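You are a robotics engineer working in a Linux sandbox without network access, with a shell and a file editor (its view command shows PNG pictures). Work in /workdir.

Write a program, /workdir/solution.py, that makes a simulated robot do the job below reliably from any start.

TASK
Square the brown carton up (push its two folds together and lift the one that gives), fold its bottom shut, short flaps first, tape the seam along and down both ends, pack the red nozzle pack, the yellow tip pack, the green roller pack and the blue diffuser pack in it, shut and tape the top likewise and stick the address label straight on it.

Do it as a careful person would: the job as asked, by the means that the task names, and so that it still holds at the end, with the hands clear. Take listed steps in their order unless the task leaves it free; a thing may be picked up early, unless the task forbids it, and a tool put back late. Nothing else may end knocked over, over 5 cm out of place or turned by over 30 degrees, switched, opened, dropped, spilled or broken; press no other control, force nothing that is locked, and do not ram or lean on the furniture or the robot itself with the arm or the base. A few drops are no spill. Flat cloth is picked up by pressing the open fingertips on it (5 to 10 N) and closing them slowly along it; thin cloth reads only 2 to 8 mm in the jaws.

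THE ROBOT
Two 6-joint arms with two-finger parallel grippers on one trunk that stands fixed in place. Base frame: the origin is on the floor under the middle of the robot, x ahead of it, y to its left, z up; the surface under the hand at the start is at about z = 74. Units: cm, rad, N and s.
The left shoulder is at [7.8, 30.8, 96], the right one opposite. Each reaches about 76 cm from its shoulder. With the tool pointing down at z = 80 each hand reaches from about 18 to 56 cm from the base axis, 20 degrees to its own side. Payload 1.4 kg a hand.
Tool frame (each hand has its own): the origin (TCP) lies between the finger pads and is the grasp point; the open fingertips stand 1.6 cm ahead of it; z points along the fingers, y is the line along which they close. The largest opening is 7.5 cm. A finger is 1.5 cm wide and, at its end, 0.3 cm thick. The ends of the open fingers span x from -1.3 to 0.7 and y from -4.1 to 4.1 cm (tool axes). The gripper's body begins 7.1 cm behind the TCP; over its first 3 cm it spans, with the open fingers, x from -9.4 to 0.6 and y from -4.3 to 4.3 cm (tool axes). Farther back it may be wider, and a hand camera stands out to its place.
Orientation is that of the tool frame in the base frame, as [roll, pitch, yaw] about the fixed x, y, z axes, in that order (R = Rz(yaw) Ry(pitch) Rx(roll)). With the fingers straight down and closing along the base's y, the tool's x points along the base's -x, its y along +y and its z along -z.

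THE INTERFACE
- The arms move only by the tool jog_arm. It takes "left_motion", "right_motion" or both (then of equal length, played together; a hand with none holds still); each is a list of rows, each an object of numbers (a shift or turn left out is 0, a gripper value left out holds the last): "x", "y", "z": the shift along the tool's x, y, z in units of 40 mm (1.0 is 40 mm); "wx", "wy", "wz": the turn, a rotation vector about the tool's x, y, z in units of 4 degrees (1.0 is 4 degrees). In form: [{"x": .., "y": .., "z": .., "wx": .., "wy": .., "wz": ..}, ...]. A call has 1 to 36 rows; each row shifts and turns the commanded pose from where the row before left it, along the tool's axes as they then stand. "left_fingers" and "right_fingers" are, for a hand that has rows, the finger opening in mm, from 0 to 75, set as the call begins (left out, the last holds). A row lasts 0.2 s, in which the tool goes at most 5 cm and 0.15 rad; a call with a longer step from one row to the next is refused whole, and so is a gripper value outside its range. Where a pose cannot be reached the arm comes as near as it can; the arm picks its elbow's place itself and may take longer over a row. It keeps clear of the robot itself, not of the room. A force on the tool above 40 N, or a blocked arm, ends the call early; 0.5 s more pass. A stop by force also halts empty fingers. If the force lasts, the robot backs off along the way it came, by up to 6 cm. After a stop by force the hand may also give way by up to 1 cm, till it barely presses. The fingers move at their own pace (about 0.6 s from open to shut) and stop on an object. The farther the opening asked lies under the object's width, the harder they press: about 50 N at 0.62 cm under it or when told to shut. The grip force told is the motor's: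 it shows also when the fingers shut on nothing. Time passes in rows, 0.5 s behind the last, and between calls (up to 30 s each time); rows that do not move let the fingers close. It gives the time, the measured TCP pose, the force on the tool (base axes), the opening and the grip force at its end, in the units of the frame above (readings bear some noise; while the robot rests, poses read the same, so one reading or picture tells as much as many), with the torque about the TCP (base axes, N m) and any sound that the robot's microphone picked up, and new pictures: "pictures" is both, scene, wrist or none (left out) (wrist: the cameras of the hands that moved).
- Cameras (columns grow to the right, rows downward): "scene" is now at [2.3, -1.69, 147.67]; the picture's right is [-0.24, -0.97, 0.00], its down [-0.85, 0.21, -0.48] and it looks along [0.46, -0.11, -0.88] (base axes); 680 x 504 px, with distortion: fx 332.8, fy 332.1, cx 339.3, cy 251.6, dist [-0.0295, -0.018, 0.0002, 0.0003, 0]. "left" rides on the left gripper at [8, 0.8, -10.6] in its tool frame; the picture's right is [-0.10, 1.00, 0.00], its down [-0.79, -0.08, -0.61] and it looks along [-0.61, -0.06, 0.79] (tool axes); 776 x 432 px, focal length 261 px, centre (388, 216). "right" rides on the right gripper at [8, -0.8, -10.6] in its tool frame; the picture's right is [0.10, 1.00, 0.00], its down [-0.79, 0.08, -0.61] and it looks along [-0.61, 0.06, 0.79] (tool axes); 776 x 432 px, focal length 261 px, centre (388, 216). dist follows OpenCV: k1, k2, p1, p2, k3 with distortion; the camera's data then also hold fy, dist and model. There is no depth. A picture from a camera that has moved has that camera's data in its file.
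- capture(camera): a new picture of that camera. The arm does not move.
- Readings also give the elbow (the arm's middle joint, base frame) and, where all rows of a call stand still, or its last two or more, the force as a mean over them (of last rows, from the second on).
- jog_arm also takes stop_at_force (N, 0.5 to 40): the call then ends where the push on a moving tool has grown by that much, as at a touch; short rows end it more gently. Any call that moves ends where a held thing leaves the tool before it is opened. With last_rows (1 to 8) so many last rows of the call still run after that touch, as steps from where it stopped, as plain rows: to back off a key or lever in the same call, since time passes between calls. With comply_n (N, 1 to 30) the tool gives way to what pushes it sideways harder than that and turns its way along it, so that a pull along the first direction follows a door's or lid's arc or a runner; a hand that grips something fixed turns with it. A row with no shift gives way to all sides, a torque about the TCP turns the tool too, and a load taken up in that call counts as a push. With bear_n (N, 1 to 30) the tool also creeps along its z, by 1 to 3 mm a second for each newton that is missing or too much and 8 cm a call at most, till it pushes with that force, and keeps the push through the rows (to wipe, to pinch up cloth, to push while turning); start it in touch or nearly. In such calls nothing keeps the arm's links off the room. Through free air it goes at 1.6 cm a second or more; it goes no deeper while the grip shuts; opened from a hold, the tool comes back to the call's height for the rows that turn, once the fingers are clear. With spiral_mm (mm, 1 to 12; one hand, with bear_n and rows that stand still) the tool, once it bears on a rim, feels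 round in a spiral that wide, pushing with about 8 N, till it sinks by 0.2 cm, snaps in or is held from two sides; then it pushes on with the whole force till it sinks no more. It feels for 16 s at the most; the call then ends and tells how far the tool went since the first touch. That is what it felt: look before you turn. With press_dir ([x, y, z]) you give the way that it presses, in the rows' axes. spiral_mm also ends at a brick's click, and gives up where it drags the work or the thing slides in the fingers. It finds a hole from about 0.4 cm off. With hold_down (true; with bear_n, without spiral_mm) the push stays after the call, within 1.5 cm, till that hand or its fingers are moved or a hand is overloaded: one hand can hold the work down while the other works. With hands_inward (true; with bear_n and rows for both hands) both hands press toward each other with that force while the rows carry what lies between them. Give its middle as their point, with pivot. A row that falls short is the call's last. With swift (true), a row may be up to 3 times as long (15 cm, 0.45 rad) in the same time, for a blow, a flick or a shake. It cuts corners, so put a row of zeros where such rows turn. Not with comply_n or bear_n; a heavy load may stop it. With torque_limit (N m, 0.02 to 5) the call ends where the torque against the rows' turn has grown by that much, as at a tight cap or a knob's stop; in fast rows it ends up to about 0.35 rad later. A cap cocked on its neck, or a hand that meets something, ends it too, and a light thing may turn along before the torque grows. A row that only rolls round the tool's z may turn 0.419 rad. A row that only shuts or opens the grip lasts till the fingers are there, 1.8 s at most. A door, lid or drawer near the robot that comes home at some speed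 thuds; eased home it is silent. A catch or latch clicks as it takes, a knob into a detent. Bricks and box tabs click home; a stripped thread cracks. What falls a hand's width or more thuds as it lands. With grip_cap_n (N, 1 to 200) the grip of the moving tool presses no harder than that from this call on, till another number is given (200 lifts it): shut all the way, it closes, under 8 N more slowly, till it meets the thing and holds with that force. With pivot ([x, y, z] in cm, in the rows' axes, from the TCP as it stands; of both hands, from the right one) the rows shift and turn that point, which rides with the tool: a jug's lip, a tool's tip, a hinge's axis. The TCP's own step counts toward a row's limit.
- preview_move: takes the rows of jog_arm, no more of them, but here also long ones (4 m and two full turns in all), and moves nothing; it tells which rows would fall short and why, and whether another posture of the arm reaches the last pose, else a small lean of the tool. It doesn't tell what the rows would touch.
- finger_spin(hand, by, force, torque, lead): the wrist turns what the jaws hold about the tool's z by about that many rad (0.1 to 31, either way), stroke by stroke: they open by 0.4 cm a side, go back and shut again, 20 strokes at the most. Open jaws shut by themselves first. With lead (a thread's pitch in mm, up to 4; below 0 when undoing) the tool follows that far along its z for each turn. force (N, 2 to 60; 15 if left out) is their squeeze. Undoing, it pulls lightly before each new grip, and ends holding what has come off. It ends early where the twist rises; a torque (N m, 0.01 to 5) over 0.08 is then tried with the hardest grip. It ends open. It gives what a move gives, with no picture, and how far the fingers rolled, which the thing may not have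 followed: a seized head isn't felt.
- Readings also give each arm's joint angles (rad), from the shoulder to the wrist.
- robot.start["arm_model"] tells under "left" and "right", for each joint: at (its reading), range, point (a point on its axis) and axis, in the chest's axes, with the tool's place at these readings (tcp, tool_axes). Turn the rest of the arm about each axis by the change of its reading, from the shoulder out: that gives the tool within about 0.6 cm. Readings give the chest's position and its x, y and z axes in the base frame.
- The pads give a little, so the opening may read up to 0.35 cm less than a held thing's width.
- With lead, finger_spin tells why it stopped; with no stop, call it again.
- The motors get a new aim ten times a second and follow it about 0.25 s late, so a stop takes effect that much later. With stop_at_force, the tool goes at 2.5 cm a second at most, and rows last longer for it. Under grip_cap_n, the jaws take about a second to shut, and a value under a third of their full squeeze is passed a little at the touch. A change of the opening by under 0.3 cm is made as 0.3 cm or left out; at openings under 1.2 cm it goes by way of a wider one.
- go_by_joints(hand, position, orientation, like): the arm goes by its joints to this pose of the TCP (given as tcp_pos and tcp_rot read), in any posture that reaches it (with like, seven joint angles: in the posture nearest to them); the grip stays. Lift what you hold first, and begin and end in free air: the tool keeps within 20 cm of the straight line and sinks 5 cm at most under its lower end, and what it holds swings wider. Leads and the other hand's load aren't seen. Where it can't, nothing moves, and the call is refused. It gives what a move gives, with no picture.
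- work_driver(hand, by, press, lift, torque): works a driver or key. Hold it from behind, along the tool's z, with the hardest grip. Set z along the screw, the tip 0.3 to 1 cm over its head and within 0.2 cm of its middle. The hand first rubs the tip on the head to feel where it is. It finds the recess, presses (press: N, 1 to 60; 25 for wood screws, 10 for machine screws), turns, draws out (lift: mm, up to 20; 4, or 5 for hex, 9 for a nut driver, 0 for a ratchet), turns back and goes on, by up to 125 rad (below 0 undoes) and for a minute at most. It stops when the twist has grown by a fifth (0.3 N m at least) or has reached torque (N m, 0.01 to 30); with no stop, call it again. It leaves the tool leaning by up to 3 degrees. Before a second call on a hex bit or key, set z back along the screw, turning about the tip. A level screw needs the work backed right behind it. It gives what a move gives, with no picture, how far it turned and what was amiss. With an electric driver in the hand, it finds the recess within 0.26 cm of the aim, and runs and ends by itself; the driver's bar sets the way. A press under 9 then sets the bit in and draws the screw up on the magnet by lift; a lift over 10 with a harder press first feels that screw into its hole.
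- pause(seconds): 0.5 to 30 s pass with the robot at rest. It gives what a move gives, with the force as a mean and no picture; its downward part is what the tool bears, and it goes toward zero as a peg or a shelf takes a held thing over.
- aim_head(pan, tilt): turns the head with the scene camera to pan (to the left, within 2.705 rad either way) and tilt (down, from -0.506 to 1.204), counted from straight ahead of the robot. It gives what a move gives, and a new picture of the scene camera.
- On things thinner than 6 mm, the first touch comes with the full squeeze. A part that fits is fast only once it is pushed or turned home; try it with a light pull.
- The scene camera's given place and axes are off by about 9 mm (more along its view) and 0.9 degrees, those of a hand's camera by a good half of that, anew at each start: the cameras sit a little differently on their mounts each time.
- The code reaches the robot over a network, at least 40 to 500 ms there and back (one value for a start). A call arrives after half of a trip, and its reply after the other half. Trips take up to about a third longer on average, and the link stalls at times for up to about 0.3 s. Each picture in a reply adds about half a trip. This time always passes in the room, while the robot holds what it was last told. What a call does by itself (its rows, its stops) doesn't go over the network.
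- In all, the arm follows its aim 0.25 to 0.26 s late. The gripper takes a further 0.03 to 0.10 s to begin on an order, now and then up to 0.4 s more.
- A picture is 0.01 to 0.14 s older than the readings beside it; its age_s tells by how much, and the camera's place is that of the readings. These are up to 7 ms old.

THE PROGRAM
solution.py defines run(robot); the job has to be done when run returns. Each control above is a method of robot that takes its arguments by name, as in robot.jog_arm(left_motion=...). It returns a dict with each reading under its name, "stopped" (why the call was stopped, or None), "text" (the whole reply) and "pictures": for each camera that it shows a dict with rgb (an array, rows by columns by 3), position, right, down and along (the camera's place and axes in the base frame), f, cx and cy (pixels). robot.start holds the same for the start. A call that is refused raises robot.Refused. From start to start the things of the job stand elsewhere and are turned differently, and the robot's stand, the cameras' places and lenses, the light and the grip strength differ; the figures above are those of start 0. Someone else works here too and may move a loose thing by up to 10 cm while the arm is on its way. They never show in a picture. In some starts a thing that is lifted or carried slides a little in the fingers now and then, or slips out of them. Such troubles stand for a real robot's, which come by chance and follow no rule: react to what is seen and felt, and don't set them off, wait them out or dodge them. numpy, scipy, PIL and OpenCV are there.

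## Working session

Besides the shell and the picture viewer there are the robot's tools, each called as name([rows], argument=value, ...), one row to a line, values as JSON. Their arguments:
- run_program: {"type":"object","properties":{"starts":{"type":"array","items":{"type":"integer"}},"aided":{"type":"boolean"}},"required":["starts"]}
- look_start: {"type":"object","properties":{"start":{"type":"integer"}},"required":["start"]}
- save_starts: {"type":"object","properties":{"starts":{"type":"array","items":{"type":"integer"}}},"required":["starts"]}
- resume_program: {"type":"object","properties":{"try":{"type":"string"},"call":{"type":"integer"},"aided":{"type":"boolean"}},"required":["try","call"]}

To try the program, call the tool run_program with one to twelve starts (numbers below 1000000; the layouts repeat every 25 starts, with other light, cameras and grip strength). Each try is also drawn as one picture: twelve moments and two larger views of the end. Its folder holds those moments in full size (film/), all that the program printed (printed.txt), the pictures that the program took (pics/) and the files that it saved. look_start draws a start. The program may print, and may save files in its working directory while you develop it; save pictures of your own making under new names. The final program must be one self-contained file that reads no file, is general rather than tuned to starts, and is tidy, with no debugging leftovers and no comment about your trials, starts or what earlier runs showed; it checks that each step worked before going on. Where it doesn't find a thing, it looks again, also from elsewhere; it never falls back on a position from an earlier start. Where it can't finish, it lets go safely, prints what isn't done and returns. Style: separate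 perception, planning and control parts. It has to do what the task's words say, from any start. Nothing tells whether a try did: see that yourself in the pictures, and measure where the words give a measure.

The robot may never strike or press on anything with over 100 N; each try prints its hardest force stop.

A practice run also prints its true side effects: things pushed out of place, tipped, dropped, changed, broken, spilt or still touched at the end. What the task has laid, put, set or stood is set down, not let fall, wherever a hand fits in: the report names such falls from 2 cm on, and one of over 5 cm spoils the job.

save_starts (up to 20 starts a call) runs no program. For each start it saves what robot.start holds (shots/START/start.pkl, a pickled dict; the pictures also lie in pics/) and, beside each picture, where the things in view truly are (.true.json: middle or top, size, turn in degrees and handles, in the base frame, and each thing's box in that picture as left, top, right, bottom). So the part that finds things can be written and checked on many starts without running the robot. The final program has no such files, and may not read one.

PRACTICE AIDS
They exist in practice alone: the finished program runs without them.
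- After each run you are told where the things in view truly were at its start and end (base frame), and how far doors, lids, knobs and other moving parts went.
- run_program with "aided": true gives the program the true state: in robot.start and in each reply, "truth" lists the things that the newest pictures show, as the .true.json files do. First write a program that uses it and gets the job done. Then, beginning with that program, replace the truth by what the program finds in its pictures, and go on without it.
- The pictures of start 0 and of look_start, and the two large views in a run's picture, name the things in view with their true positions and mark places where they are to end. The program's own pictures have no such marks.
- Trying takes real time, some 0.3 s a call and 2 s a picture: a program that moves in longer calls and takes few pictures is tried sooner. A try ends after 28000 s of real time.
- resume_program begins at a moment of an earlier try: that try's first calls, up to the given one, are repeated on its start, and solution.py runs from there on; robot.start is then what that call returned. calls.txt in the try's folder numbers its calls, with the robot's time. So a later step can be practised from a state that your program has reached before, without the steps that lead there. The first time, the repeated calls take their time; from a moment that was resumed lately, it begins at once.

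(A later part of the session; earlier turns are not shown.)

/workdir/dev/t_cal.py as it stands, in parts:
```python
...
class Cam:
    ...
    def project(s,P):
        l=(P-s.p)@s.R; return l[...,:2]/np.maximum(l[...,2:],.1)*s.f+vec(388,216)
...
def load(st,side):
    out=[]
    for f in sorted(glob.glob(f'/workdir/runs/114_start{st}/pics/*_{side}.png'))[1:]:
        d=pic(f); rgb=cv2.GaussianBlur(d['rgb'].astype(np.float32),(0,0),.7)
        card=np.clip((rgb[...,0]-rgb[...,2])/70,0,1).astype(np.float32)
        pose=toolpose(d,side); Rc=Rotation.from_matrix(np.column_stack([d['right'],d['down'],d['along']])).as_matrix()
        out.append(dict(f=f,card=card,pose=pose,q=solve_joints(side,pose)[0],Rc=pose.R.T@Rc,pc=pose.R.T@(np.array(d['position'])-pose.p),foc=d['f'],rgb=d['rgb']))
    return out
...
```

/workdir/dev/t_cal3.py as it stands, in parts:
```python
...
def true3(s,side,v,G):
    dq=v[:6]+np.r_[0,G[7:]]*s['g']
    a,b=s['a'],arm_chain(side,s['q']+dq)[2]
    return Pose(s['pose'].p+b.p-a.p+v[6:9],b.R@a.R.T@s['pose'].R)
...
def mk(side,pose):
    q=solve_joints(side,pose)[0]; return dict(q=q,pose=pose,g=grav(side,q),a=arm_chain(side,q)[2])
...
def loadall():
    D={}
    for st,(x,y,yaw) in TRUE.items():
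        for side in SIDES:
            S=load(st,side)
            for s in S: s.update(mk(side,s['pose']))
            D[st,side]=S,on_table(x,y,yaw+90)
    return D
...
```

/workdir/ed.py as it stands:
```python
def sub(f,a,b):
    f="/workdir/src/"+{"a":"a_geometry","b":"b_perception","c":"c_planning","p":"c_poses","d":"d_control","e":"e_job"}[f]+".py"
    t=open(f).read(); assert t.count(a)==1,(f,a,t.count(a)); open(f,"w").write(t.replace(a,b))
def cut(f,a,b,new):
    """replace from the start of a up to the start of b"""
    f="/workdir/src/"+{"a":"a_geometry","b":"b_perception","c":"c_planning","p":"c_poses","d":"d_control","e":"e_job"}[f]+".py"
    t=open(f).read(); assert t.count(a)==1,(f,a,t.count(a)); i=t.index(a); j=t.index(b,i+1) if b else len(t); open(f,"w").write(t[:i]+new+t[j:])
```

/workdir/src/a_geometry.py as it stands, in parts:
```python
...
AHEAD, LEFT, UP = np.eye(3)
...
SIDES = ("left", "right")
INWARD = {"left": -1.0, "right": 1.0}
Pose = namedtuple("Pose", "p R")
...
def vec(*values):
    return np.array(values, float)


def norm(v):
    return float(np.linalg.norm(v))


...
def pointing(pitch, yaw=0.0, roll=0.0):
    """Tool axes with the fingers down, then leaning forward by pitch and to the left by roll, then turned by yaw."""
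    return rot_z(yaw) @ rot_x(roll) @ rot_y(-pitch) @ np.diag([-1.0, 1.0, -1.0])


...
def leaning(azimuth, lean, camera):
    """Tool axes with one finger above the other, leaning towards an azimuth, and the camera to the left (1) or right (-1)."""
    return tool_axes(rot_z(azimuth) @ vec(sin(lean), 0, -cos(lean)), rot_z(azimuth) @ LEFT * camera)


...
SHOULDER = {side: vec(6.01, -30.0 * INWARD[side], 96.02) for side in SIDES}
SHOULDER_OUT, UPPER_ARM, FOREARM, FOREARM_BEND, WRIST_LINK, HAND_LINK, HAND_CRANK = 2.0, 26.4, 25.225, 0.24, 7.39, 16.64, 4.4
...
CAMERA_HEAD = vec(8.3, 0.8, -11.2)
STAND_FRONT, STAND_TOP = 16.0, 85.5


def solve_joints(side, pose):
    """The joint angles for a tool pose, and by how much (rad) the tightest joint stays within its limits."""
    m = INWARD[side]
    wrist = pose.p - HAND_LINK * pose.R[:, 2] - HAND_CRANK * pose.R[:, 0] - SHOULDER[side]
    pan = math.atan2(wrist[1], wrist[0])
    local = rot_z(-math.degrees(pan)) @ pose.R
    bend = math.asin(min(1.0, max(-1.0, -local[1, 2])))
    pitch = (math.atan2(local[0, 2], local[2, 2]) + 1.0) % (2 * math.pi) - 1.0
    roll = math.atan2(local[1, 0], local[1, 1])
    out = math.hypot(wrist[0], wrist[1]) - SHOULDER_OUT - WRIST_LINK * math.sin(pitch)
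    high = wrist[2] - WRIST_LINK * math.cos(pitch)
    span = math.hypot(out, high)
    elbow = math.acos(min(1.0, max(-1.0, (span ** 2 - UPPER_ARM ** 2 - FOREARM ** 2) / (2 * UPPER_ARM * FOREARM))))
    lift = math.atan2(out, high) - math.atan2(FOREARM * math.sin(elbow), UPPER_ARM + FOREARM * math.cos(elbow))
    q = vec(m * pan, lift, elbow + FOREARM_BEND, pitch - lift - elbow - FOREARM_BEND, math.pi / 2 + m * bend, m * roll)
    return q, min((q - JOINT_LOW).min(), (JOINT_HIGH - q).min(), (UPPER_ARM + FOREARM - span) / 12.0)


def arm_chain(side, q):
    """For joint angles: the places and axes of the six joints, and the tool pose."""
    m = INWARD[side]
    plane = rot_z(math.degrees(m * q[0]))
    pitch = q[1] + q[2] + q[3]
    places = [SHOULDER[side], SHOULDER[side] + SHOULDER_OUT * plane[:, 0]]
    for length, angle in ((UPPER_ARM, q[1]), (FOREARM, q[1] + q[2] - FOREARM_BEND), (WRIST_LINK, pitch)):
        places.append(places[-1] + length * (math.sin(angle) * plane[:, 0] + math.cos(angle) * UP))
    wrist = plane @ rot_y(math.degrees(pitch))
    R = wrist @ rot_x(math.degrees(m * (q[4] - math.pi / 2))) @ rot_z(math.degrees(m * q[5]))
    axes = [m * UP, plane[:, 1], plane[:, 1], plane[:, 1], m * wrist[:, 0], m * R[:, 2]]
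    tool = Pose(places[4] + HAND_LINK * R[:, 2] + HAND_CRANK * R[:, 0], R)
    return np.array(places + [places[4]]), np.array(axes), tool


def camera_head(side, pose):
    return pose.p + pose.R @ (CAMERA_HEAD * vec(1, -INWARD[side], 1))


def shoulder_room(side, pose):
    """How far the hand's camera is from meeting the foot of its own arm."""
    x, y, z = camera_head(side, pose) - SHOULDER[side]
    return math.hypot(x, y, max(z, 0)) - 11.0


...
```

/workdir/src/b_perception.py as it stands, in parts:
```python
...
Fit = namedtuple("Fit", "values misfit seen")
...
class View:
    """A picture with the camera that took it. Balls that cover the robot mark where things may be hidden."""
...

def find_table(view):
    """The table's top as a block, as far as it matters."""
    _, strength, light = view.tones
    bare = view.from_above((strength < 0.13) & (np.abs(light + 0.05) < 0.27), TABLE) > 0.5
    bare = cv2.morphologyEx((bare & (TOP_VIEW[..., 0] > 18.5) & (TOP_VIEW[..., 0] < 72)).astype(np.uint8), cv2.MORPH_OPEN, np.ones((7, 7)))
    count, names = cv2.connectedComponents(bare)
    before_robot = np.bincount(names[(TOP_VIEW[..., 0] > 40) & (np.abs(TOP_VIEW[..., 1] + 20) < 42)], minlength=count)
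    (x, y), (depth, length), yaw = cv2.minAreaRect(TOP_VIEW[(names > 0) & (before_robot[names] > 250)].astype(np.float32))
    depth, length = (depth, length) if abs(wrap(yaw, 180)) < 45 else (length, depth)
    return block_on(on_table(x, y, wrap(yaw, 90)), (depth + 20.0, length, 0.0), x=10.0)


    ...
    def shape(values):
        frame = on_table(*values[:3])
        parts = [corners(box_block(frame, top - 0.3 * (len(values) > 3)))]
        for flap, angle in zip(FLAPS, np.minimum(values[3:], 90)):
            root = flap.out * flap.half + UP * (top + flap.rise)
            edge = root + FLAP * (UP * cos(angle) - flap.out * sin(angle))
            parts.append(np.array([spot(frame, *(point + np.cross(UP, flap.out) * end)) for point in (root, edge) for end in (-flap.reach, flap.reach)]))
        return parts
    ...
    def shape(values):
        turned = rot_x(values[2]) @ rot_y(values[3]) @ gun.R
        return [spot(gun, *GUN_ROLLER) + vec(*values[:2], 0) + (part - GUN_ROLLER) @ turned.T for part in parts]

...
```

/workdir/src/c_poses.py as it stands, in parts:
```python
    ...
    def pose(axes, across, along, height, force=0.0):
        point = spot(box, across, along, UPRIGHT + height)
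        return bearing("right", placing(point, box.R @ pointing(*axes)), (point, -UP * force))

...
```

```bash
cd /workdir; grep -n "\.send(\|pivot\|press_dir\|\.reply\[" src/e_job.py | cut -c1-200; sed -n 1,135p src/e_job.py; sed -n 785,823p src/e_job.py; sed -n 1,28p src/c_poses.py
```

```text
class Roller:
    """Leads the roller of the gun in the right hand round the box; places are in the box's frame."""

    def __init__(self, arms, box):
        self.arms, self.box = arms, box
        self.roller, self.drift = GUN_ROLLER.copy(), np.zeros(3)

    def gun(self):
        p, R = self.arms.pose("right")
        R = R @ GUN_GRASP.R.T
        return Pose(p + R @ (self.roller - GUN_ROLLER - GUN_GRASP.p), R)

    def place(self):
        return self.box.R.T @ (spot(self.gun(), *GUN_ROLLER) - self.box.p)

    def correct(self, offset):
        """Takes note that the roller truly lies that far from where it was thought to be."""
        self.roller = self.roller + self.gun().R.T @ self.box.R @ offset

    def go(self, along, height, lean, force=(0.0, 0.0), learn=(0.6, 0.0, 0.0)):
        goal = vec(0.0, along, height)
        self.arms.move({"right": taping_pose(self.box, goal + self.drift, lean, self.roller, force)}, step=0.7, turn=4.0)
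        self.drift = np.clip(self.drift + vec(*learn) * (goal - self.place()), -3.0, 3.0)


class Job:
    """The steps of the job. Each starts from what is seen, checks its outcome and may be tried again."""

    def __init__(self, robot):
        self.arms = Arms(robot)
        self.eyes = Eyes(robot, self.arms)
        self.bench = Bench()
        self.station = self.gun_home = self.gun_rest = self.held = None
        self.squeeze, self.unfolded, self.fallen, self.taping_places = LIGHT_SQUEEZE, [], [], {}

    # --- Looking, and getting over trouble ---

    def park(self, *sides):
        self.arms.travel({side: PARKED[side] for side in sides or SIDES}, self.bench.blocks())

    def look_round(self):
        self.park()
        self.eyes.calibrate()
        bench, view = self.bench, self.eyes.scene()
        bench.table = find_table(view)
        bench.leaflet = [solid for solid in [find_leaflet(view, bench.table)] if solid]
        self.see_things()
        expect(len(bench.packs) == len(PACKS), "not all packs are found")
        found = self.eyes.find({"carton": lambda view: find_flat_carton(view, bench.table)})
        bench.carton = on_table(*expect(found, "the flat carton is not found")["carton"])
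        self.gun_home = bench.gun

    def see_things(self):
        """Finds the gun, the label and the loose packs; what the carton hides keeps its place. The hands are parked."""
        bench = self.bench
        found = self.eyes.find({"gun": lambda view: find_gun(view, bench.table), "label": lambda view: find_label(view, bench.table)})
        bench.gun = on_table(*found["gun"]) if "gun" in found else expect(bench.gun, "the tape gun is not found")
        bench.label = on_table(*found["label"]) if "label" in found else expect(bench.label, "the label is not found")
        taken = gun_blocks(bench.gun) + ([bench.solid()] if bench.form is not FLAT else [])
        bench.packs.update(self.eyes.find({name: functools.partial(find_pack, name=name, table=bench.table, taken=taken, fallen=name in self.fallen)
                                           for name in bench.loose}))

    def see_carton(self, form=None, near=None):
        """Finds the carton in a form. Returns the further values of that form."""
        bench = self.bench
        bench.form, bench.carton = form or bench.form, near or bench.carton
        found = self.eyes.find({"carton": lambda view: find_carton(view, bench.table, bench.form, bench.carton)})
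        values = expect(found, "the carton is not seen as it should be")["carton"]
        bench.carton = on_table(*values[:3])
        return values[3:]

    def approach(self, goals, fingers=None):
        """Brings the hands up to the carton, and makes sure that it has stayed where it was."""
        before = self.bench.carton
        expect(min(reach_margin(side, goal) for side, goal in goals.items()) > -0.05, "the carton is out of reach")
        self.arms.travel(goals, self.bench.blocks(), keep=2.0)
        self.arms.settle(goals, fingers)
        self.see_carton()
        expect(alike(before, self.bench.carton, 1.5, 6.0), "the carton has moved")
        self.bench.carton = before

    def free_hands(self, tries=3):
        """Takes the pressure off, backs out of the carton, sets down what is held and parks the hands."""
        arms = self.arms
        try:
            if self.gun_rest and arms.opening("right") < 1.5 or self.held and arms.opening(self.held[0]) < 2.0:
                self.fallen += [self.held[1]] if self.held else []
                self.gun_rest = self.held = None
                arms.load = {side: np.zeros((0, 4)) for side in SIDES}
            arms.move({"left": arms.pose("left"), "right": carrying(arms.pose("right")) if self.gun_rest else arms.pose("right")})
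            for side in [side for side in SIDES if not len(arms.load[side])]:
                if 0.6 < arms.opening(side) < 6.5:
                    arms.grip(side, arms.opening(side) + 1.0)
                if clearance(np.r_[arms.point(side), 0.0][None], [self.bench.solid()]) < 0:
                    arms.move({side: shifted(arms.aim[side], 1.5 * UP - 7.0 * arms.aim[side].R[:, 2])}, step=1.5)
            if self.gun_rest:
                self.park("left")
                self.put_gun()
            if self.held:
                self.put_pack(self.held[-1])
            self.park()
        except Trouble:
            if tries == 1:
                raise
            self.free_hands(tries - 1)

    def attempt(self, step, *arguments, tries=4):
        """Runs a step; after trouble the hands come away and everything is looked at afresh for another try."""
        for left in range(tries, 0, -1):
            try:
                return step(*arguments)
            except Trouble:
                if left == 1:
                    raise
            self.free_hands()
            self.see_things()
            self.see_carton()

    # --- Loose things on the table ---

    def drag(self, frames, presses, force):
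        """Drags a flat thing along its frames and a little beyond, for what the fingertips lag; they are over it."""
        arms = self.arms
        frames = frames + [between(frames[0], frames[-1], 1 + 1.0 / max(norm(frames[-1].p - frames[0].p), 4.0))]

        def hands(frame, before, offsets):
            poses = {}
            for side, press in presses.items():
                way = spot(frame, *press.point) - spot(before, *press.point)
                poses[side] = press_pose(side, shifted(frame, offsets[side]), press, 0.0, force * (0.35 * way / (norm(way) + 0.1) - UP))
            return poses

        arms.move(hands(frames[0], frames[0], dict.fromkeys(presses, np.zeros(3))))
        arms.move({"left": [laying_pose(box, pinch, 2.4, 1.6), laying_pose(box, pinch, 7.0, 3.0)]}, step=0.8)
        self.park("left")
        for across, along in ((0, 0.5), (-2.2, 4.0), (2.2, 4.0), (2.2, -4.0), (-2.2, -4.0)):
            arms.move({"right": [shifted(arms.pose("right"), UP * 1.5), dab(across, along, 1.5), dab(across, along, 0.0, 5.0)]}, step=1.0)
        arms.move({"right": shifted(arms.pose("right"), UP * 4.0)}, step=1.5)
        self.park()
        self.see_carton()
        fit = find_stuck_label(self.eyes.scene(), bench.carton)
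        expect(trusted(fit) and abs(wrap(fit.values[2] - yaw_of(bench.carton.R), 90)) < 8.0, "the label is not seen straight on the box")

    def steps(self):
        """The job's steps in their order: what each is called, and what it does."""
        attempt = self.attempt
        return [("finding the things", self.look_round),
                ("squaring the carton up", lambda: attempt(self.square_up, tries=6)),
                ("standing it bottom up", lambda: attempt(self.stand_bottom_up)),
                ("folding its bottom shut", lambda: self.fold(BOTTOM_UP)),
                ("taping its bottom", lambda: attempt(self.tape, BOTTOM_UP)),
                ("laying it over", lambda: attempt(self.lay_over)),
                ("standing it upright", lambda: attempt(self.stand_upright)),
                *[(f"packing the {name} pack", functools.partial(attempt, self.pack, name)) for name in PACKS],
                ("folding its top shut", lambda: self.fold(UPRIGHT)),
                ("taping its top", lambda: attempt(self.tape, UPRIGHT)),
                ("putting the tape gun back", lambda: attempt(self.return_gun)),
                ("sticking the label on", lambda: attempt(self.stick_label, tries=2))]


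def run(robot):
    job = Job(robot)
    steps = job.steps()
    for number, (_, step) in enumerate(steps):
        try:
            step()
        except Exception as trouble:
            print(f"Stopped because {trouble}. Not done: {', '.join(name for name, _ in steps[number:])}.")
                job.free_hands()
            return
    print("The carton is packed, taped and labelled.")


# --- The flat carton ---

# A fingertip that presses on something flat: where (in that thing's frame) and how the hand leans.
Press = namedtuple("Press", "point lean swing camera")
LEANS = tuple(itertools.product((25, 35, 45, 55, 62, 68), (0, -30, 30), (-1, 1)))


def press_pose(side, frame, press, height=0.0, force=None):
    point = spot(frame, *press.point) + UP * height
    pose = placing(point, leaning(azimuth_from(side, point) + press.swing, press.lean, press.camera), finger_edge(-press.camera))
    return pose if force is None else bearing(side, pose, (point, force))


def plan_press(side, frames, points, blocks, table, touched=()):
    """How a fingertip can press on one of the points of a flat thing all along its frames."""
    def rate(press):
        if not all(within(table, spot(frame, *press.point), 2.5) for frame in frames):
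            return -1.0
        poses = [press_pose(side, frame, press) for frame in frames] + [press_pose(side, frames[0], press, 3.0)]
        return fitness(side, poses, hand_balls(side, 0.0), blocks, touched)

    return best_of([Press(point, *lean) for point in points for lean in LEANS], rate,
                   lambda press: 0.001 * (abs(press.lean - 35) + abs(press.swing)) + 0.01 * (press.camera != INWARD[side])
                   + 0.01 * points.index(press.point))
```

```bash
cd /workdir; cat dev/drysim.py; cat dev/dry.sh; cat mkdev.py; cat dev/wrap.py
```

```text
# kinematic stand-in: follows the rows, things are where the job expects them
from layouts import *
for f in ('d_control','e_job'): exec(open(f'/workdir/src/{f}.py').read(),globals())
import lib
for k,v in list(globals().items()): setattr(lib,k,v)
class R:
    class Refused(Exception): pass
    def __init__(s,n): s.start=pickle.load(open(f'/workdir/shots/{n}/start.pkl','rb')); s.x=dict(s.start); s.t=0; s.calls=0; s.pics=0
    def jog_arm(s,**k):
        s.x=dict(s.x,stopped=None,text='',heard='rip'); s.calls+=1; s.t+=0.75+0.2*max(len(k.get(h+'_motion',[])) for h in SIDES)
        for h in SIDES:
            p=np.array(s.x[h+'_tcp_pos'],float); Q=Rotation.from_euler('xyz',s.x[h+'_tcp_rot'])
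            for r in k.get(h+'_motion',[]):
                assert 4*norm([r[a] for a in 'xyz'])<=5 and np.radians(4*norm([r['w'+a] for a in 'xyz']))<=0.15
                p=p+Q.apply([4*r[a] for a in 'xyz']); Q=Q*Rotation.from_rotvec(np.radians([4*r['w'+a] for a in 'xyz']))
            s.x[h+'_tcp_pos']=p.tolist(); s.x[h+'_tcp_rot']=Q.as_euler('xyz').tolist()
            if h+'_fingers' in k:
                g=k[h+'_fingers']/10
                if g==0 and 'grip_cap_n' in k:
                    f=sys._getframe()
                    while f and f.f_code.co_name not in('take_pack','take_gun','tow_gun','carry_tube'): f=f.f_back
                    if f: g={'take_pack':lambda:PACKS[f.f_locals['name']][1],'carry_tube':lambda:0.27}.get(f.f_code.co_name,lambda:2.6)()
                s.x[h+'_finger_gap']=g
        return s.x
    def pause(s,seconds): s.t+=seconds; return s.x
notes=[]
_move=Arms.move
def move(self,goals,*a,**k):
    for s,g in goals.items():
        m=min(solve_joints(s,p)[1] for p in (g if isinstance(g,list) else [g]))
        if m<-0.01: notes.append('%s:%s %.2f'%(sys._getframe(1).f_code.co_name,s[0],m))
    return _move(self,goals,*a,**k)
Arms.move=move
_expect=expect
def expect(c,t):
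    if t in('the fold does not give','the box has not rolled') or 'gun has moved' in t or 'not held down' in t: return True
    if not c: notes.append('!'+t+'@'+sys._getframe(2).f_code.co_name+'/'+sys._getframe(3).f_code.co_name)
    return _expect(c,t)
Roller.correct=lambda s,o:None
_go=Roller.go
def go(s,a,h,l,f=(0,0),learn=None):
    _go(s,a,h,l,f,(0,0,0)); s.at=vec(0,a,h)
Roller.at=vec(0,0,0); Roller.go=go; Roller.place=lambda s:s.at
_ff=Job.fold_flap
Job.fold_flap=lambda s,*a:(_ff(s,*a),True)[1]
_tape=Job.tape
def tape(s,top): Roller.top=top; return _tape(s,top)
Job.tape=tape
def sim(n):
    L=layout(n); r=R(n); job=Job(r); b=job.bench; notes.clear(); g=globals()
    def look():
        job.park(); b.table=L['table']; b.leaflet=[L['leaflet']]; b.label=L['label']; job.gun_home=b.gun=L['gun']; b.carton=L['carton']; b.packs={k:Pack(*v,PACKS[k]) for k,v in L['packs'].items()}
    def see_carton(form=None,near=None):
        r.pics+=1; b.form,b.carton=form or b.form,near or b.carton; return np.array(b.form.more)
    def count(*a): r.pics+=1
    job.look_round=look; job.see_carton=see_carton; job.see_things=job.see_gun=count; job.see_pack_below=lambda side,name:count() or b.packs[name]
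    class V:
        def evidence(*a): pass
    job.eyes.scene=lambda: count() or V()
    g['find_roller']=lambda *a:Fit(np.zeros(4),0,1); g['taped_share']=lambda *a:(1,5); g['find_label']=lambda *a:Fit(None,1,0); g['fit_outline']=lambda v,e,s,gs,*a:Fit(gs[0],0,1)
    g['top_face']=lambda *a:''; g['shows_inside']=lambda *a:True; job.eyes.hand=lambda s:count(); g['find_flap_gap']=lambda *a:Fit(np.array([0,3.5]),0,1); g['find_roller_end']=lambda *a:Fit(np.zeros(3),0,1); job.see_shut_box=lambda top:(count(),b.carton)
    g['find_stuck_label']=lambda v,box:Fit((0,0,yaw_of(box.R)),0,1)
    for m in ('put_pack','pull_pack','drag','tow_gun','squeeze_along','carry_tube'):
        def w(*a,m=m,f=getattr(job,m),**k):
            notes.append({'put_pack':lambda:job.held[0][0].upper()+job.held[1][0]+show(a[0]),'carry_tube':lambda:'carry'+str(a[0][1].p.round())+str(a[0][1].R[:,2].round(2)),'pull_pack':lambda:'pull-'+a[0],'drag':lambda:'drag'+show(a[0][-1]),'tow_gun':lambda:'tow'+show(a[0][0])+show(a[0][-1])+str(tuple(a[1])).replace(' ',''),'squeeze_along':lambda:('roll' if len(a[0])>6 else 'shift'+show(a[0][-1]))}[m]()); return f(*a,**k)
        setattr(job,m,w)
    t=time.time(); res='OK'
    job.attempt=lambda step,*a,tries=0: step(*a)
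    for name,step in job.steps():
        try: step()
        except Trouble as e: res='FAIL '+name; break
    print(n,res,'%.0fs %d calls %d pics cpu %.0f'%(r.t,r.calls,r.pics,time.time()-t),' '.join(notes),flush=True)
for n in (range(25) if len(sys.argv)<2 else map(int,sys.argv[1:])): sim(n)
cd /workdir/dev
(python3 drysim.py 0 1 2 3 4 5 6 7 8 9 10 11 12 > /tmp/d1.txt 2>&1 & python3 drysim.py 13 14 15 16 17 18 19 20 21 22 23 24 > /tmp/d2.txt 2>&1; wait)
cat /tmp/d1.txt /tmp/d2.txt | sed -E 's/ ((L|R)[rygb])\([^)]*\)/ \1/g; s/tow\([^)]*\)\([^)]*\)\([^)]*\)/tow/g; s/shift\([^)]*\)/S/g; s/ [0-9]+ calls [0-9]+ pics cpu [0-9]+//; s/(pull-.)[a-z]* drag\([^)]*\)/\1/g' | cut -c1-${1:-200}
#!/usr/bin/env python3
# mkdev.py [stop_after] [run step|cNN|nNN] [extras]
import sys,glob,pickle,base64,subprocess
subprocess.run(['sh','/workdir/mk.sh','dev/wrap.py']+sys.argv[4:])
t=open('/workdir/solution.py').read()
if len(sys.argv)>1 and sys.argv[1]!='-': t=t.replace('STOP_AFTER = None','STOP_AFTER = '+sys.argv[1])
if len(sys.argv)>3 and sys.argv[2]!='-':
    d=glob.glob(f'/workdir/runs/{sys.argv[2]}*')[0]; S=pickle.load(open(d+'/states.pkl','rb')); key=sys.argv[3]
    if key[0]=='n':
        n=int(key[1:]); L={e[0]:e for e in pickle.load(open(d+'/log.pkl','rb'))}
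        s=list(max((s for s in S.values() if s[1]<=n),key=lambda s:s[1])); s[1]=n
        k=max(k for k in L if k<=n and 'left_tcp_pos' in L[k][3]); s[3]={a:b for a,b in L[k][3].items() if a!='truth'}
        aim=L[min(n+1,max(L))][4]
        s[2][1]['arms'][1]['aim']=('@dict',{h:('@nt','Pose',[('@np',v.tolist(),v.shape) for v in a]) for h,a in aim.items()})
        s[2][1]['eyes'][1]['head']=None
    else: s=S[int(key) if key.isdigit() else key]
    t=t.replace('RESUME = None','RESUME = '+repr(base64.b64encode(pickle.dumps(tuple(s),2)).decode())); print('resume',d,'call',s[1])
open('/workdir/solution.py','w').write(t); compile(t,'solution.py','exec')
subprocess.run(['python3','/workdir/dev/names.py'])


# ---------------------------------------------------------------- development wrapper
import re, pickle, sys, base64, traceback, time as _time
np.set_printoptions(precision=1, suppress=True, linewidth=200)
STOP_AFTER = None
RESUME = None
FORMS = {id(FLAT): ("FLAT",), id(LYING): ("LYING",)}
_KEEP = []
def _described(f):
    def g(*a):
        form = f(*a); _KEEP.append(form); FORMS[id(form)] = (f.__name__, a); return form
    return g
tube_form, standing_form, shut_form = _described(tube_form), _described(standing_form), _described(shut_form)
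_trace = open("trace.txt", "w")
def note(*a):
    print(*a, file=_trace, flush=True)
def _chain():
    f, names = sys._getframe(2), []
    while f:
        n = f.f_code.co_name
        if n not in ("send", "<genexpr>", "<lambda>", "attempt", "run", "<module>", "call", "_attempt", "_w", "<listcomp>", "<dictcomp>") and "solution" in f.f_code.co_filename: names.append(n)
        f = f.f_back
    return "<".join(names[:4])
def _short(name):
    name = name.replace("brown carton", "C").replace("address ", "").replace("red tape ", "")
    if "flap" in name: w = name.split(); return w[1][0] + w[2][0].upper()
    if "left wall" in name: return "th"
    if "pack" in name: return name.split()[0]
    return name
class Proxy:
    def __init__(s, robot):
        s.robot, s.start, s.Refused, s.n, s.T, s.log, s.pics, s.shown, s.cpu = robot, robot.start, robot.Refused, 0, {}, [], 0, {}, _time.process_time()
        s.arms = None; s.t = 0
    def __getattr__(s, name):
        def call(**k):
            cpu = _time.process_time() - s.cpu
            try: x = getattr(s.robot, name)(**k)
            except s.Refused as e:
                note("REFUSED", _chain(), e); raise
            s.cpu = _time.process_time()
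            s.n += 1; s.t = x.get("time_s", s.t)
            line = "#%d %.0f %s%s" % (s.n, s.t, _chain(), " cpu%.0f" % cpu if cpu > 3 else "")
            if x.get("pictures"): s.pics += len(x["pictures"]); line += " PIC"
            for h in SIDES:
                if h + "_motion" in k:
                    line += " %s%s F%s g%.1f" % (h[0].upper(), np.array(x[h + "_tcp_pos"]), np.round(x[h + "_contact_force"]).astype(int), x[h + "_finger_gap"])
            if x.get("stopped"): line += " STOPPED " + str(x["stopped"])
            if "out of reach" in x.get("text", ""): line += " SHORT"
            if x.get("heard"): line += " HEARD " + str(x["heard"])
            for t in x.get("truth") or []:
                key = _short(t["name"]); s.T[key] = t
                if "wall" in key or "inside" in key: continue
                v = np.array([t["now"] / 3.0]) if "now" in t else np.r_[np.array(t.get("centre", t.get("top"))) * 3, t.get("yaw", 0) / 2, t.get("tilt", 0) / 2]
                if key not in s.shown or np.abs(v - s.shown[key]).max() > 1:
                    s.shown[key] = v
                    line += " | %s=%s" % (key, "%.0f" % t["now"] if "now" in t else "%s,%.0f,t%.0f" % (np.array(t.get("centre", t.get("top"))), t.get("yaw", 0), t.get("tilt", 0)))
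            note(re.sub(r"\[ +", "[", re.sub(r" +", " ", line)))
            s.log.append((s.n, name, _chain(), {k: v for k, v in x.items() if k != "pictures"}, s.arms and {h: tuple(a) for h, a in s.arms.aim.items()}))
            return x
        return call
def true_box(proxy):
    t = proxy.T["C"]; return np.array(t["centre"]), t["yaw"], t["tilt"]
def _frame(f): return "(%.1f,%.1f,%.0f)" % (f.p[0], f.p[1], yaw_of(f.R))
_expect = expect
def expect(c, t):
    if not c: note("TROUBLE", t, "@", sys._getframe(1).f_code.co_name, "<", sys._getframe(2).f_code.co_name)
    return _expect(c, t)
def _logged(name):
    f = globals()[name]
    def _w(*a, **k):
        r = f(*a, **k)
        note("   ", name, k.get("name", a[1] if len(a) > 1 and isinstance(a[1], str) else ""), "%s misfit %.2f seen %.2f" % (_frame(r.values) + str(r.values.size) if isinstance(r.values, Pack) else r.values, r.misfit, r.seen) if isinstance(r, Fit) else r)
        return r
    globals()[name] = _w
for _n in ("find_carton", "find_flat_carton", "find_pack", "find_gun", "find_label", "find_pack_below", "find_roller", "taped_share", "find_stuck_label", "top_face", "find_roller_end", "shows_inside", "find_flap_gap"):
    _logged(_n)
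def _plain(x):
    if isinstance(x, Form): return ("@form", FORMS[id(x)])
    if isinstance(x, tuple) and hasattr(x, "_fields"): return ("@nt", type(x).__name__, [_plain(v) for v in x])
    if isinstance(x, np.ndarray): return ("@np", x.tolist(), x.shape)
    if isinstance(x, (list, tuple)): return ("@" + type(x).__name__, [_plain(v) for v in x])
    if isinstance(x, dict): return ("@dict", {k: _plain(v) for k, v in x.items()})
    if isinstance(x, np.generic): return x.item()
    return x
def _full(x):
    if not isinstance(x, tuple): return x
    if x[0] == "@form": return globals()[x[1][0]](*x[1][1]) if len(x[1]) > 1 else globals()[x[1][0]]
    if x[0] == "@nt": return globals()[x[1]](*[_full(v) for v in x[2]])
    if x[0] == "@np": return np.array(x[1], float).reshape(x[2])
    if x[0] == "@dict": return {k: _full(v) for k, v in x[1].items()}
    return {"@list": list, "@tuple": tuple}[x[0]](_full(v) for v in x[1])
def _state(job):
    skip = ("arms", "eyes", "bench", "robot", "reply")
    return _plain({k: {a: b for a, b in vars(o).items() if a not in skip and not callable(b)} for k, o in (("job", job), ("arms", job.arms), ("eyes", job.eyes), ("bench", job.bench))})
def run(robot):
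    proxy = Proxy(robot); job = Job(proxy); proxy.arms = job.arms
    steps, first, states = job.steps(), 0, {}
    if RESUME:
        first, proxy.n, state, reply = pickle.loads(base64.b64decode(RESUME))
        for k, o in (("job", job), ("arms", job.arms), ("eyes", job.eyes), ("bench", job.bench)): vars(o).update(_full(state)[k])
        job.arms.reply = reply
    result = "DONE"
    def keep(key, number):
        states[key] = (number, proxy.n, _state(job), {k: v for k, v in job.arms.reply.items() if k not in ("pictures", "truth")})
        pickle.dump(states, open("states.pkl", "wb"))
    attempt = job.attempt
    def _attempt(step, *a, **k):
        keep("c%d" % proxy.n, -1); note("--- attempt", step.__name__, "at call", proxy.n); return attempt(step, *a, **k)
    job.attempt = _attempt; steps = job.steps(); job.keep = lambda: (keep("c%d" % proxy.n, -1), note("--- kept at call", proxy.n))
    if "experiment" in globals(): steps, first = [("experiment", lambda: experiment(job, proxy))], 0
    try:
        for number, (name, step) in list(enumerate(steps))[first:]:
            note("=== STEP", number, name, "at call", proxy.n)
            keep(number, number)
            if STOP_AFTER is not None and number > STOP_AFTER: result = "HALTED before " + name; break
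            try: step()
            except Trouble as trouble:
                result = "FAILED %s: %s" % (name, trouble)
                with contextlib.suppress(Trouble): job.free_hands()
                break
            if name.startswith('finding'):
                b = job.bench
                note("    table", corners(b.table)[:, 0].min(), corners(b.table)[:, 1].max(), "leaflet", [l.centre for l in b.leaflet], "mount", job.eyes.mount * vec(10, 10, 10, 1000, 1000, 1000))
    except Exception:
        note(traceback.format_exc()); result = "CRASH " + traceback.format_exc().splitlines()[-1]
    note(result); _trace.close()
    pickle.dump(proxy.log, open("log.pkl", "wb"))
    troubles = [l.strip()[8:] for l in open("trace.txt") if l.startswith("TROUBLE")]
    print(result, "| %.0f s, %d calls, %d pics |" % (proxy.t, proxy.n, proxy.pics), troubles)
```

```bash
cd /workdir; cat > /tmp/e1.py <<'E'
from ed import sub,cut
sub('a','''STAND_FRONT, STAND_TOP = 16.0, 85.5


def solve_joints(side, pose):
    """The joint angles for a tool pose, and by how much (rad) the tightest joint stays within its limits."""
    m = INWARD[side]
    wrist = pose.p - HAND_LINK * pose.R[:, 2] - HAND_CRANK * pose.R[:, 0] - SHOULDER[side]
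''','''STAND_FRONT, STAND_TOP = 16.0, 85.5

# How an arm differs from what is read: the offsets of its six joints (rad) and of its shoulder. It is measured at the
# start; poses are the true ones unless said, and joint angles are those that the motors read.
NO_ERROR = np.zeros(9)
ARM_ERROR = dict.fromkeys(SIDES, NO_ERROR)


def solve_joints(side, pose, error=None):
    """The joint angles for a tool pose, and by how much (rad) the tightest joint stays within its limits."""
    m, error = INWARD[side], ARM_ERROR[side] if error is None else error
    wrist = pose.p - HAND_LINK * pose.R[:, 2] - HAND_CRANK * pose.R[:, 0] - SHOULDER[side] - error[6:]
''')
sub('a','math.pi / 2 + m * bend, m * roll)\n','math.pi / 2 + m * bend, m * roll) - error[:6]\n')
sub('a','''def arm_chain(side, q):
    """For joint angles: the places and axes of the six joints, and the tool pose."""
    m = INWARD[side]
''','''def arm_chain(side, q, error=None):
    """For joint angles: the places and axes of the six joints, and the tool pose."""
    m, error = INWARD[side], ARM_ERROR[side] if error is None else error
    q, shoulder = q + error[:6], SHOULDER[side] + error[6:]
''')
sub('a','places = [SHOULDER[side], SHOULDER[side] + SHOULDER_OUT * plane[:, 0]]','places = [shoulder, shoulder + SHOULDER_OUT * plane[:, 0]]')
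sub('a','''def camera_head(side, pose):''','''def converted(side, pose, given, wanted):
    """For a tool pose under a given error of the arm, the pose that the same joint angles yield under another."""
    q = solve_joints(side, pose, given)[0]
    a, b = arm_chain(side, q, given)[2], arm_chain(side, q, wanted)[2]
    return Pose(pose.p + b.p - a.p, b.R @ a.R.T @ pose.R)


def as_read(side, pose):
    return converted(side, pose, ARM_ERROR[side], NO_ERROR)


def as_true(side, pose):
    return converted(side, pose, NO_ERROR, ARM_ERROR[side])


def camera_head(side, pose):''')
sub('a','x, y, z = camera_head(side, pose) - SHOULDER[side]\n','x, y, z = camera_head(side, pose) - SHOULDER[side] - ARM_ERROR[side][6:]\n')

sub('b','''def find_table(view):''','''def hand_view(picture, read, true, mount):
    """The view of a hand's camera, when that hand is read at one pose and truly stands at another."""
    turn = true.R @ read.R.T
    axes = {name: turn @ picture[name] for name in ("right", "down", "along")}
    return View({**picture, **axes, "position": true.p + turn @ (picture["position"] - read.p)}, mount)


def flat_rim(carton):
    """Points along the edges of the flat carton's upper layer, and the outward direction at each."""
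    sides = [(out * (12.65 if y < -4 else 12.3), y, out, 0) for y in np.arange(-24.5, 10) for out in (-1, 1)]
    ends = [(x, y, 0, out) for x in np.arange(-11, 12) for y, out in ((-25.9, -1), (10.95, 1))]
    x, y, *outward = np.transpose(sides + ends)
    return carton.p + np.column_stack([x, y, np.interp(y, (-4, 11), (1.3, 0.65))]) @ carton.R.T, np.column_stack([*outward, 0 * x]) @ carton.R.T


def trace_rim(view, warmth, points, outward, reach):
    """Looks for the card's edge up to reach pixels from where each point of a rim is seen by a hand's camera.
    Returns the points for which it is found clear of the fingers, and the edge's pixel and normal for each."""
    pixels = view.project(points)
    normals = (view.project(points + 0.2 * np.cross(UP, outward)) - pixels)[:, ::-1] * (-1, 1)
    normals *= np.sign(((view.project(points + 0.2 * outward) - pixels) * normals).sum(axis=1))[:, None]
    normals /= np.maximum(np.linalg.norm(normals, axis=1), 1e-9)[:, None]
    steps = np.arange(-reach, reach + 0.1, 0.5)
    lines = (pixels[:, None] + normals[:, None] * steps[:, None]).astype(np.float32)
    values = cv2.remap(warmth, lines[..., 0], lines[..., 1], cv2.INTER_LINEAR, borderMode=cv2.BORDER_REPLICATE)
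    drops = values[:, :-4] - values[:, 4:]
    weights = np.maximum(drops - 0.5 * drops.max(axis=1)[:, None], 1e-9) * (np.abs(np.arange(drops.shape[1]) - drops.argmax(axis=1)[:, None]) < 5)
    edges = pixels + normals * (weights @ steps[2:-2] / weights.sum(axis=1))[:, None]
    right, down = (edges - view.K[:2, 2]).T
    found = (drops.max(axis=1) > 0.25) & (np.abs(edges - view.K[:2, 2]) < view.K[:2, 2] - 6).all(axis=1)
    found &= (down < -41) | (np.abs(right) > 54 + 0.7 * down)
    return points[found], edges[found], normals[found]


def calibrate_arm(side, shots, carton):
    """An arm's error and its camera's offset on the mount, from pictures of the flat carton; a shot is (pose as read, picture).
    The wrist's joints err most, but so that a hand which hangs before its shoulder stands about where it is read."""
    hanging = Pose(SHOULDER[side] + vec(29.0, 0.0, -4.0), pointing(0))
    spread = vec(0.01, 0.01, 0.01, 0.07, 0.07, 0.07, 3.0, 3.0, 3.0, 0.3, 0.3, 0.5, 0.007, 0.007, 0.007)
    rim, warmths = flat_rim(carton), []
    for _, picture in shots:
        red, _, blue = cv2.GaussianBlur(np.asarray(picture["rgb"], np.float32), (0, 0), 0.7).transpose(2, 0, 1)
        warmths.append(np.clip((red - blue) / max(0.85 * np.percentile(red - blue, 95), 1.0), 0, 1).astype(np.float32))

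    def views(values):
        return [hand_view(picture, read, converted(side, read, NO_ERROR, values[:9]), values[9:]) for read, picture in shots]

    def misses(values):
        return np.concatenate([((view.project(points) - edges) * normals).sum(axis=1) for view, (points, edges, normals) in zip(views(values), traced)])

    def costs(values):
        astray = converted(side, hanging, NO_ERROR, values[:9]).p - hanging.p
        return np.r_[np.arcsinh(misses(values) / (0.2 * reach)) / 5.0, values / spread, astray / 0.3]

    values = np.zeros(15)
    for reach in (60, 45, 30, 18, 10, 6):
        traced = [trace_rim(view, warmth, *rim, reach) for view, warmth in zip(views(values), warmths)]
        values = optimize.least_squares(costs, values, x_scale=spread, max_nfev=6).x
    close = np.abs(misses(values)) < 2.5
    return Fit(values, 1.0 - close.sum() / max(len(close), 1), close.sum() / (len(shots) * len(rim[0])))


def find_table(view):''')
E
PYTHONPATH=/workdir python3 /tmp/e1.py
cd dev; cat > t_cal5.py <<'E'
from t_cal3 import *
V,G=pickle.load(open('/tmp/cal3.pkl','rb'))
WORK={'left':[Pose(vec(*p),R) for p,R in(((45,0,78),pointing(0)),((50,10,78),pointing(45,-40)),((45,-5,85),leaning(-90,70,1)),((60,15,78),pointing(30,-10)),((42,0,92),pointing(30,-90)))]}
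WORK['right']=[Pose(vec(*p),R) for p,R in(((45,-10,78),pointing(0)),((50,-20,78),pointing(45,40)),((45,-15,85),leaning(90,70,-1)),((55,-50,78),pointing(10,-10)),((42,-10,95),pointing(60,60)))]
rnd=np.random.default_rng(0)
for (st,side),(S,fr) in loadall().items():
    ref=[true3(mk(side,p),side,V[st,side],G) for p in WORK[side]]
    line=''
    for n in(12,5,5,5,5):
        t=time.time()
        # farthest-point subset
        qs=np.array([s['q'] for s in S]); ch=[int(rnd.integers(12))]
        while len(ch)<n: ch.append(int(np.argmax(np.min(np.linalg.norm(qs[:,None]-qs[ch][None],axis=2),axis=1))))
        shots=[(S[k]['pose'],pic(S[k]['f'])) for k in ch]
        f=calibrate_arm(side,shots,fr)
        d=np.array([converted(side,p,NO_ERROR,f.values[:9]).p-r.p for p,r in zip(WORK[side],ref)])
        line+=' | %.2f %.2f e%.2f z%.2f'%(f.misfit,f.seen,np.linalg.norm(d,axis=1).mean(),d[:,2].mean())
        if n==12: line+=str(np.degrees(f.values[:6]).round(1))
    print(st,side,line,'%.1fs'%(time.time()-t))
E
python3 t_cal5.py | sed 's/  */ /g'
```

```text
9 left | 0.07 0.62 e0.10 z0.02[ 0. 0.7 -0.1 -4.6 0.5 2. ] | 0.07 0.62 e0.06 z0.01 | 0.06 0.60 e0.13 z0.05 | 0.06 0.57 e0.12 z0.05 | 0.06 0.57 e0.12 z0.05 0.7s
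9 right | 0.09 0.52 e0.27 z0.12[-0.4 0.2 0.9 -2.4 -1.7 3.3] | 0.10 0.48 e0.22 z0.13 | 0.10 0.48 e0.22 z0.13 | 0.10 0.47 e0.31 z0.11 | 0.11 0.51 e0.24 z0.13 0.7s
20 left | 0.12 0.57 e0.16 z0.03[-0.4 0.5 -0. -6. -0.6 -1.7] | 0.10 0.57 e0.30 z0.04 | 0.14 0.53 e0.26 z0.11 | 0.14 0.53 e0.19 z0.10 | 0.14 0.53 e0.26 z0.11 0.6s
20 right | 0.05 0.54 e0.16 z0.14[-0. 0.2 0.5 0.2 0.8 2.5] | 0.03 0.65 e0.26 z0.22 | 0.03 0.57 e0.24 z0.20 | 0.03 0.57 e0.24 z0.20 | 0.05 0.52 e0.20 z0.15 0.7s
2 left | 0.11 0.48 e0.23 z0.12[-0.4 0.7 0.3 3.3 -2.1 1.3] | 0.07 0.47 e0.26 z0.14 | 0.09 0.48 e0.15 z0.08 | 0.09 0.56 e0.17 z0.12 | 0.12 0.36 e0.18 z0.14 0.7s
2 right | 0.07 0.56 e0.08 z0.06[ 0.7 0.2 -0.4 -0.7 4.3 5. ] | 0.09 0.47 e0.22 z0.04 | 0.06 0.60 e0.11 z0.08 | 0.06 0.54 e0.17 z0.03 | 0.06 0.60 e0.11 z0.08 0.7s
14 left | 0.11 0.53 e0.08 z0.05[-0.1 0.9 0.5 1.2 1. -1.1] | 0.10 0.59 e0.17 z-0.06 | 0.12 0.49 e0.07 z0.01 | 0.12 0.49 e0.07 z0.01 | 0.10 0.57 e0.29 z0.09 0.7s
14 right | 0.05 0.51 e0.12 z0.11[-0. 0. 0.3 2.3 -1.9 3.4] | 0.04 0.49 e0.13 z0.05 | 0.03 0.64 e0.14 z0.09 | 0.06 0.48 e0.24 z0.19 | 0.06 0.48 e0.24 z0.19 0.7s
```

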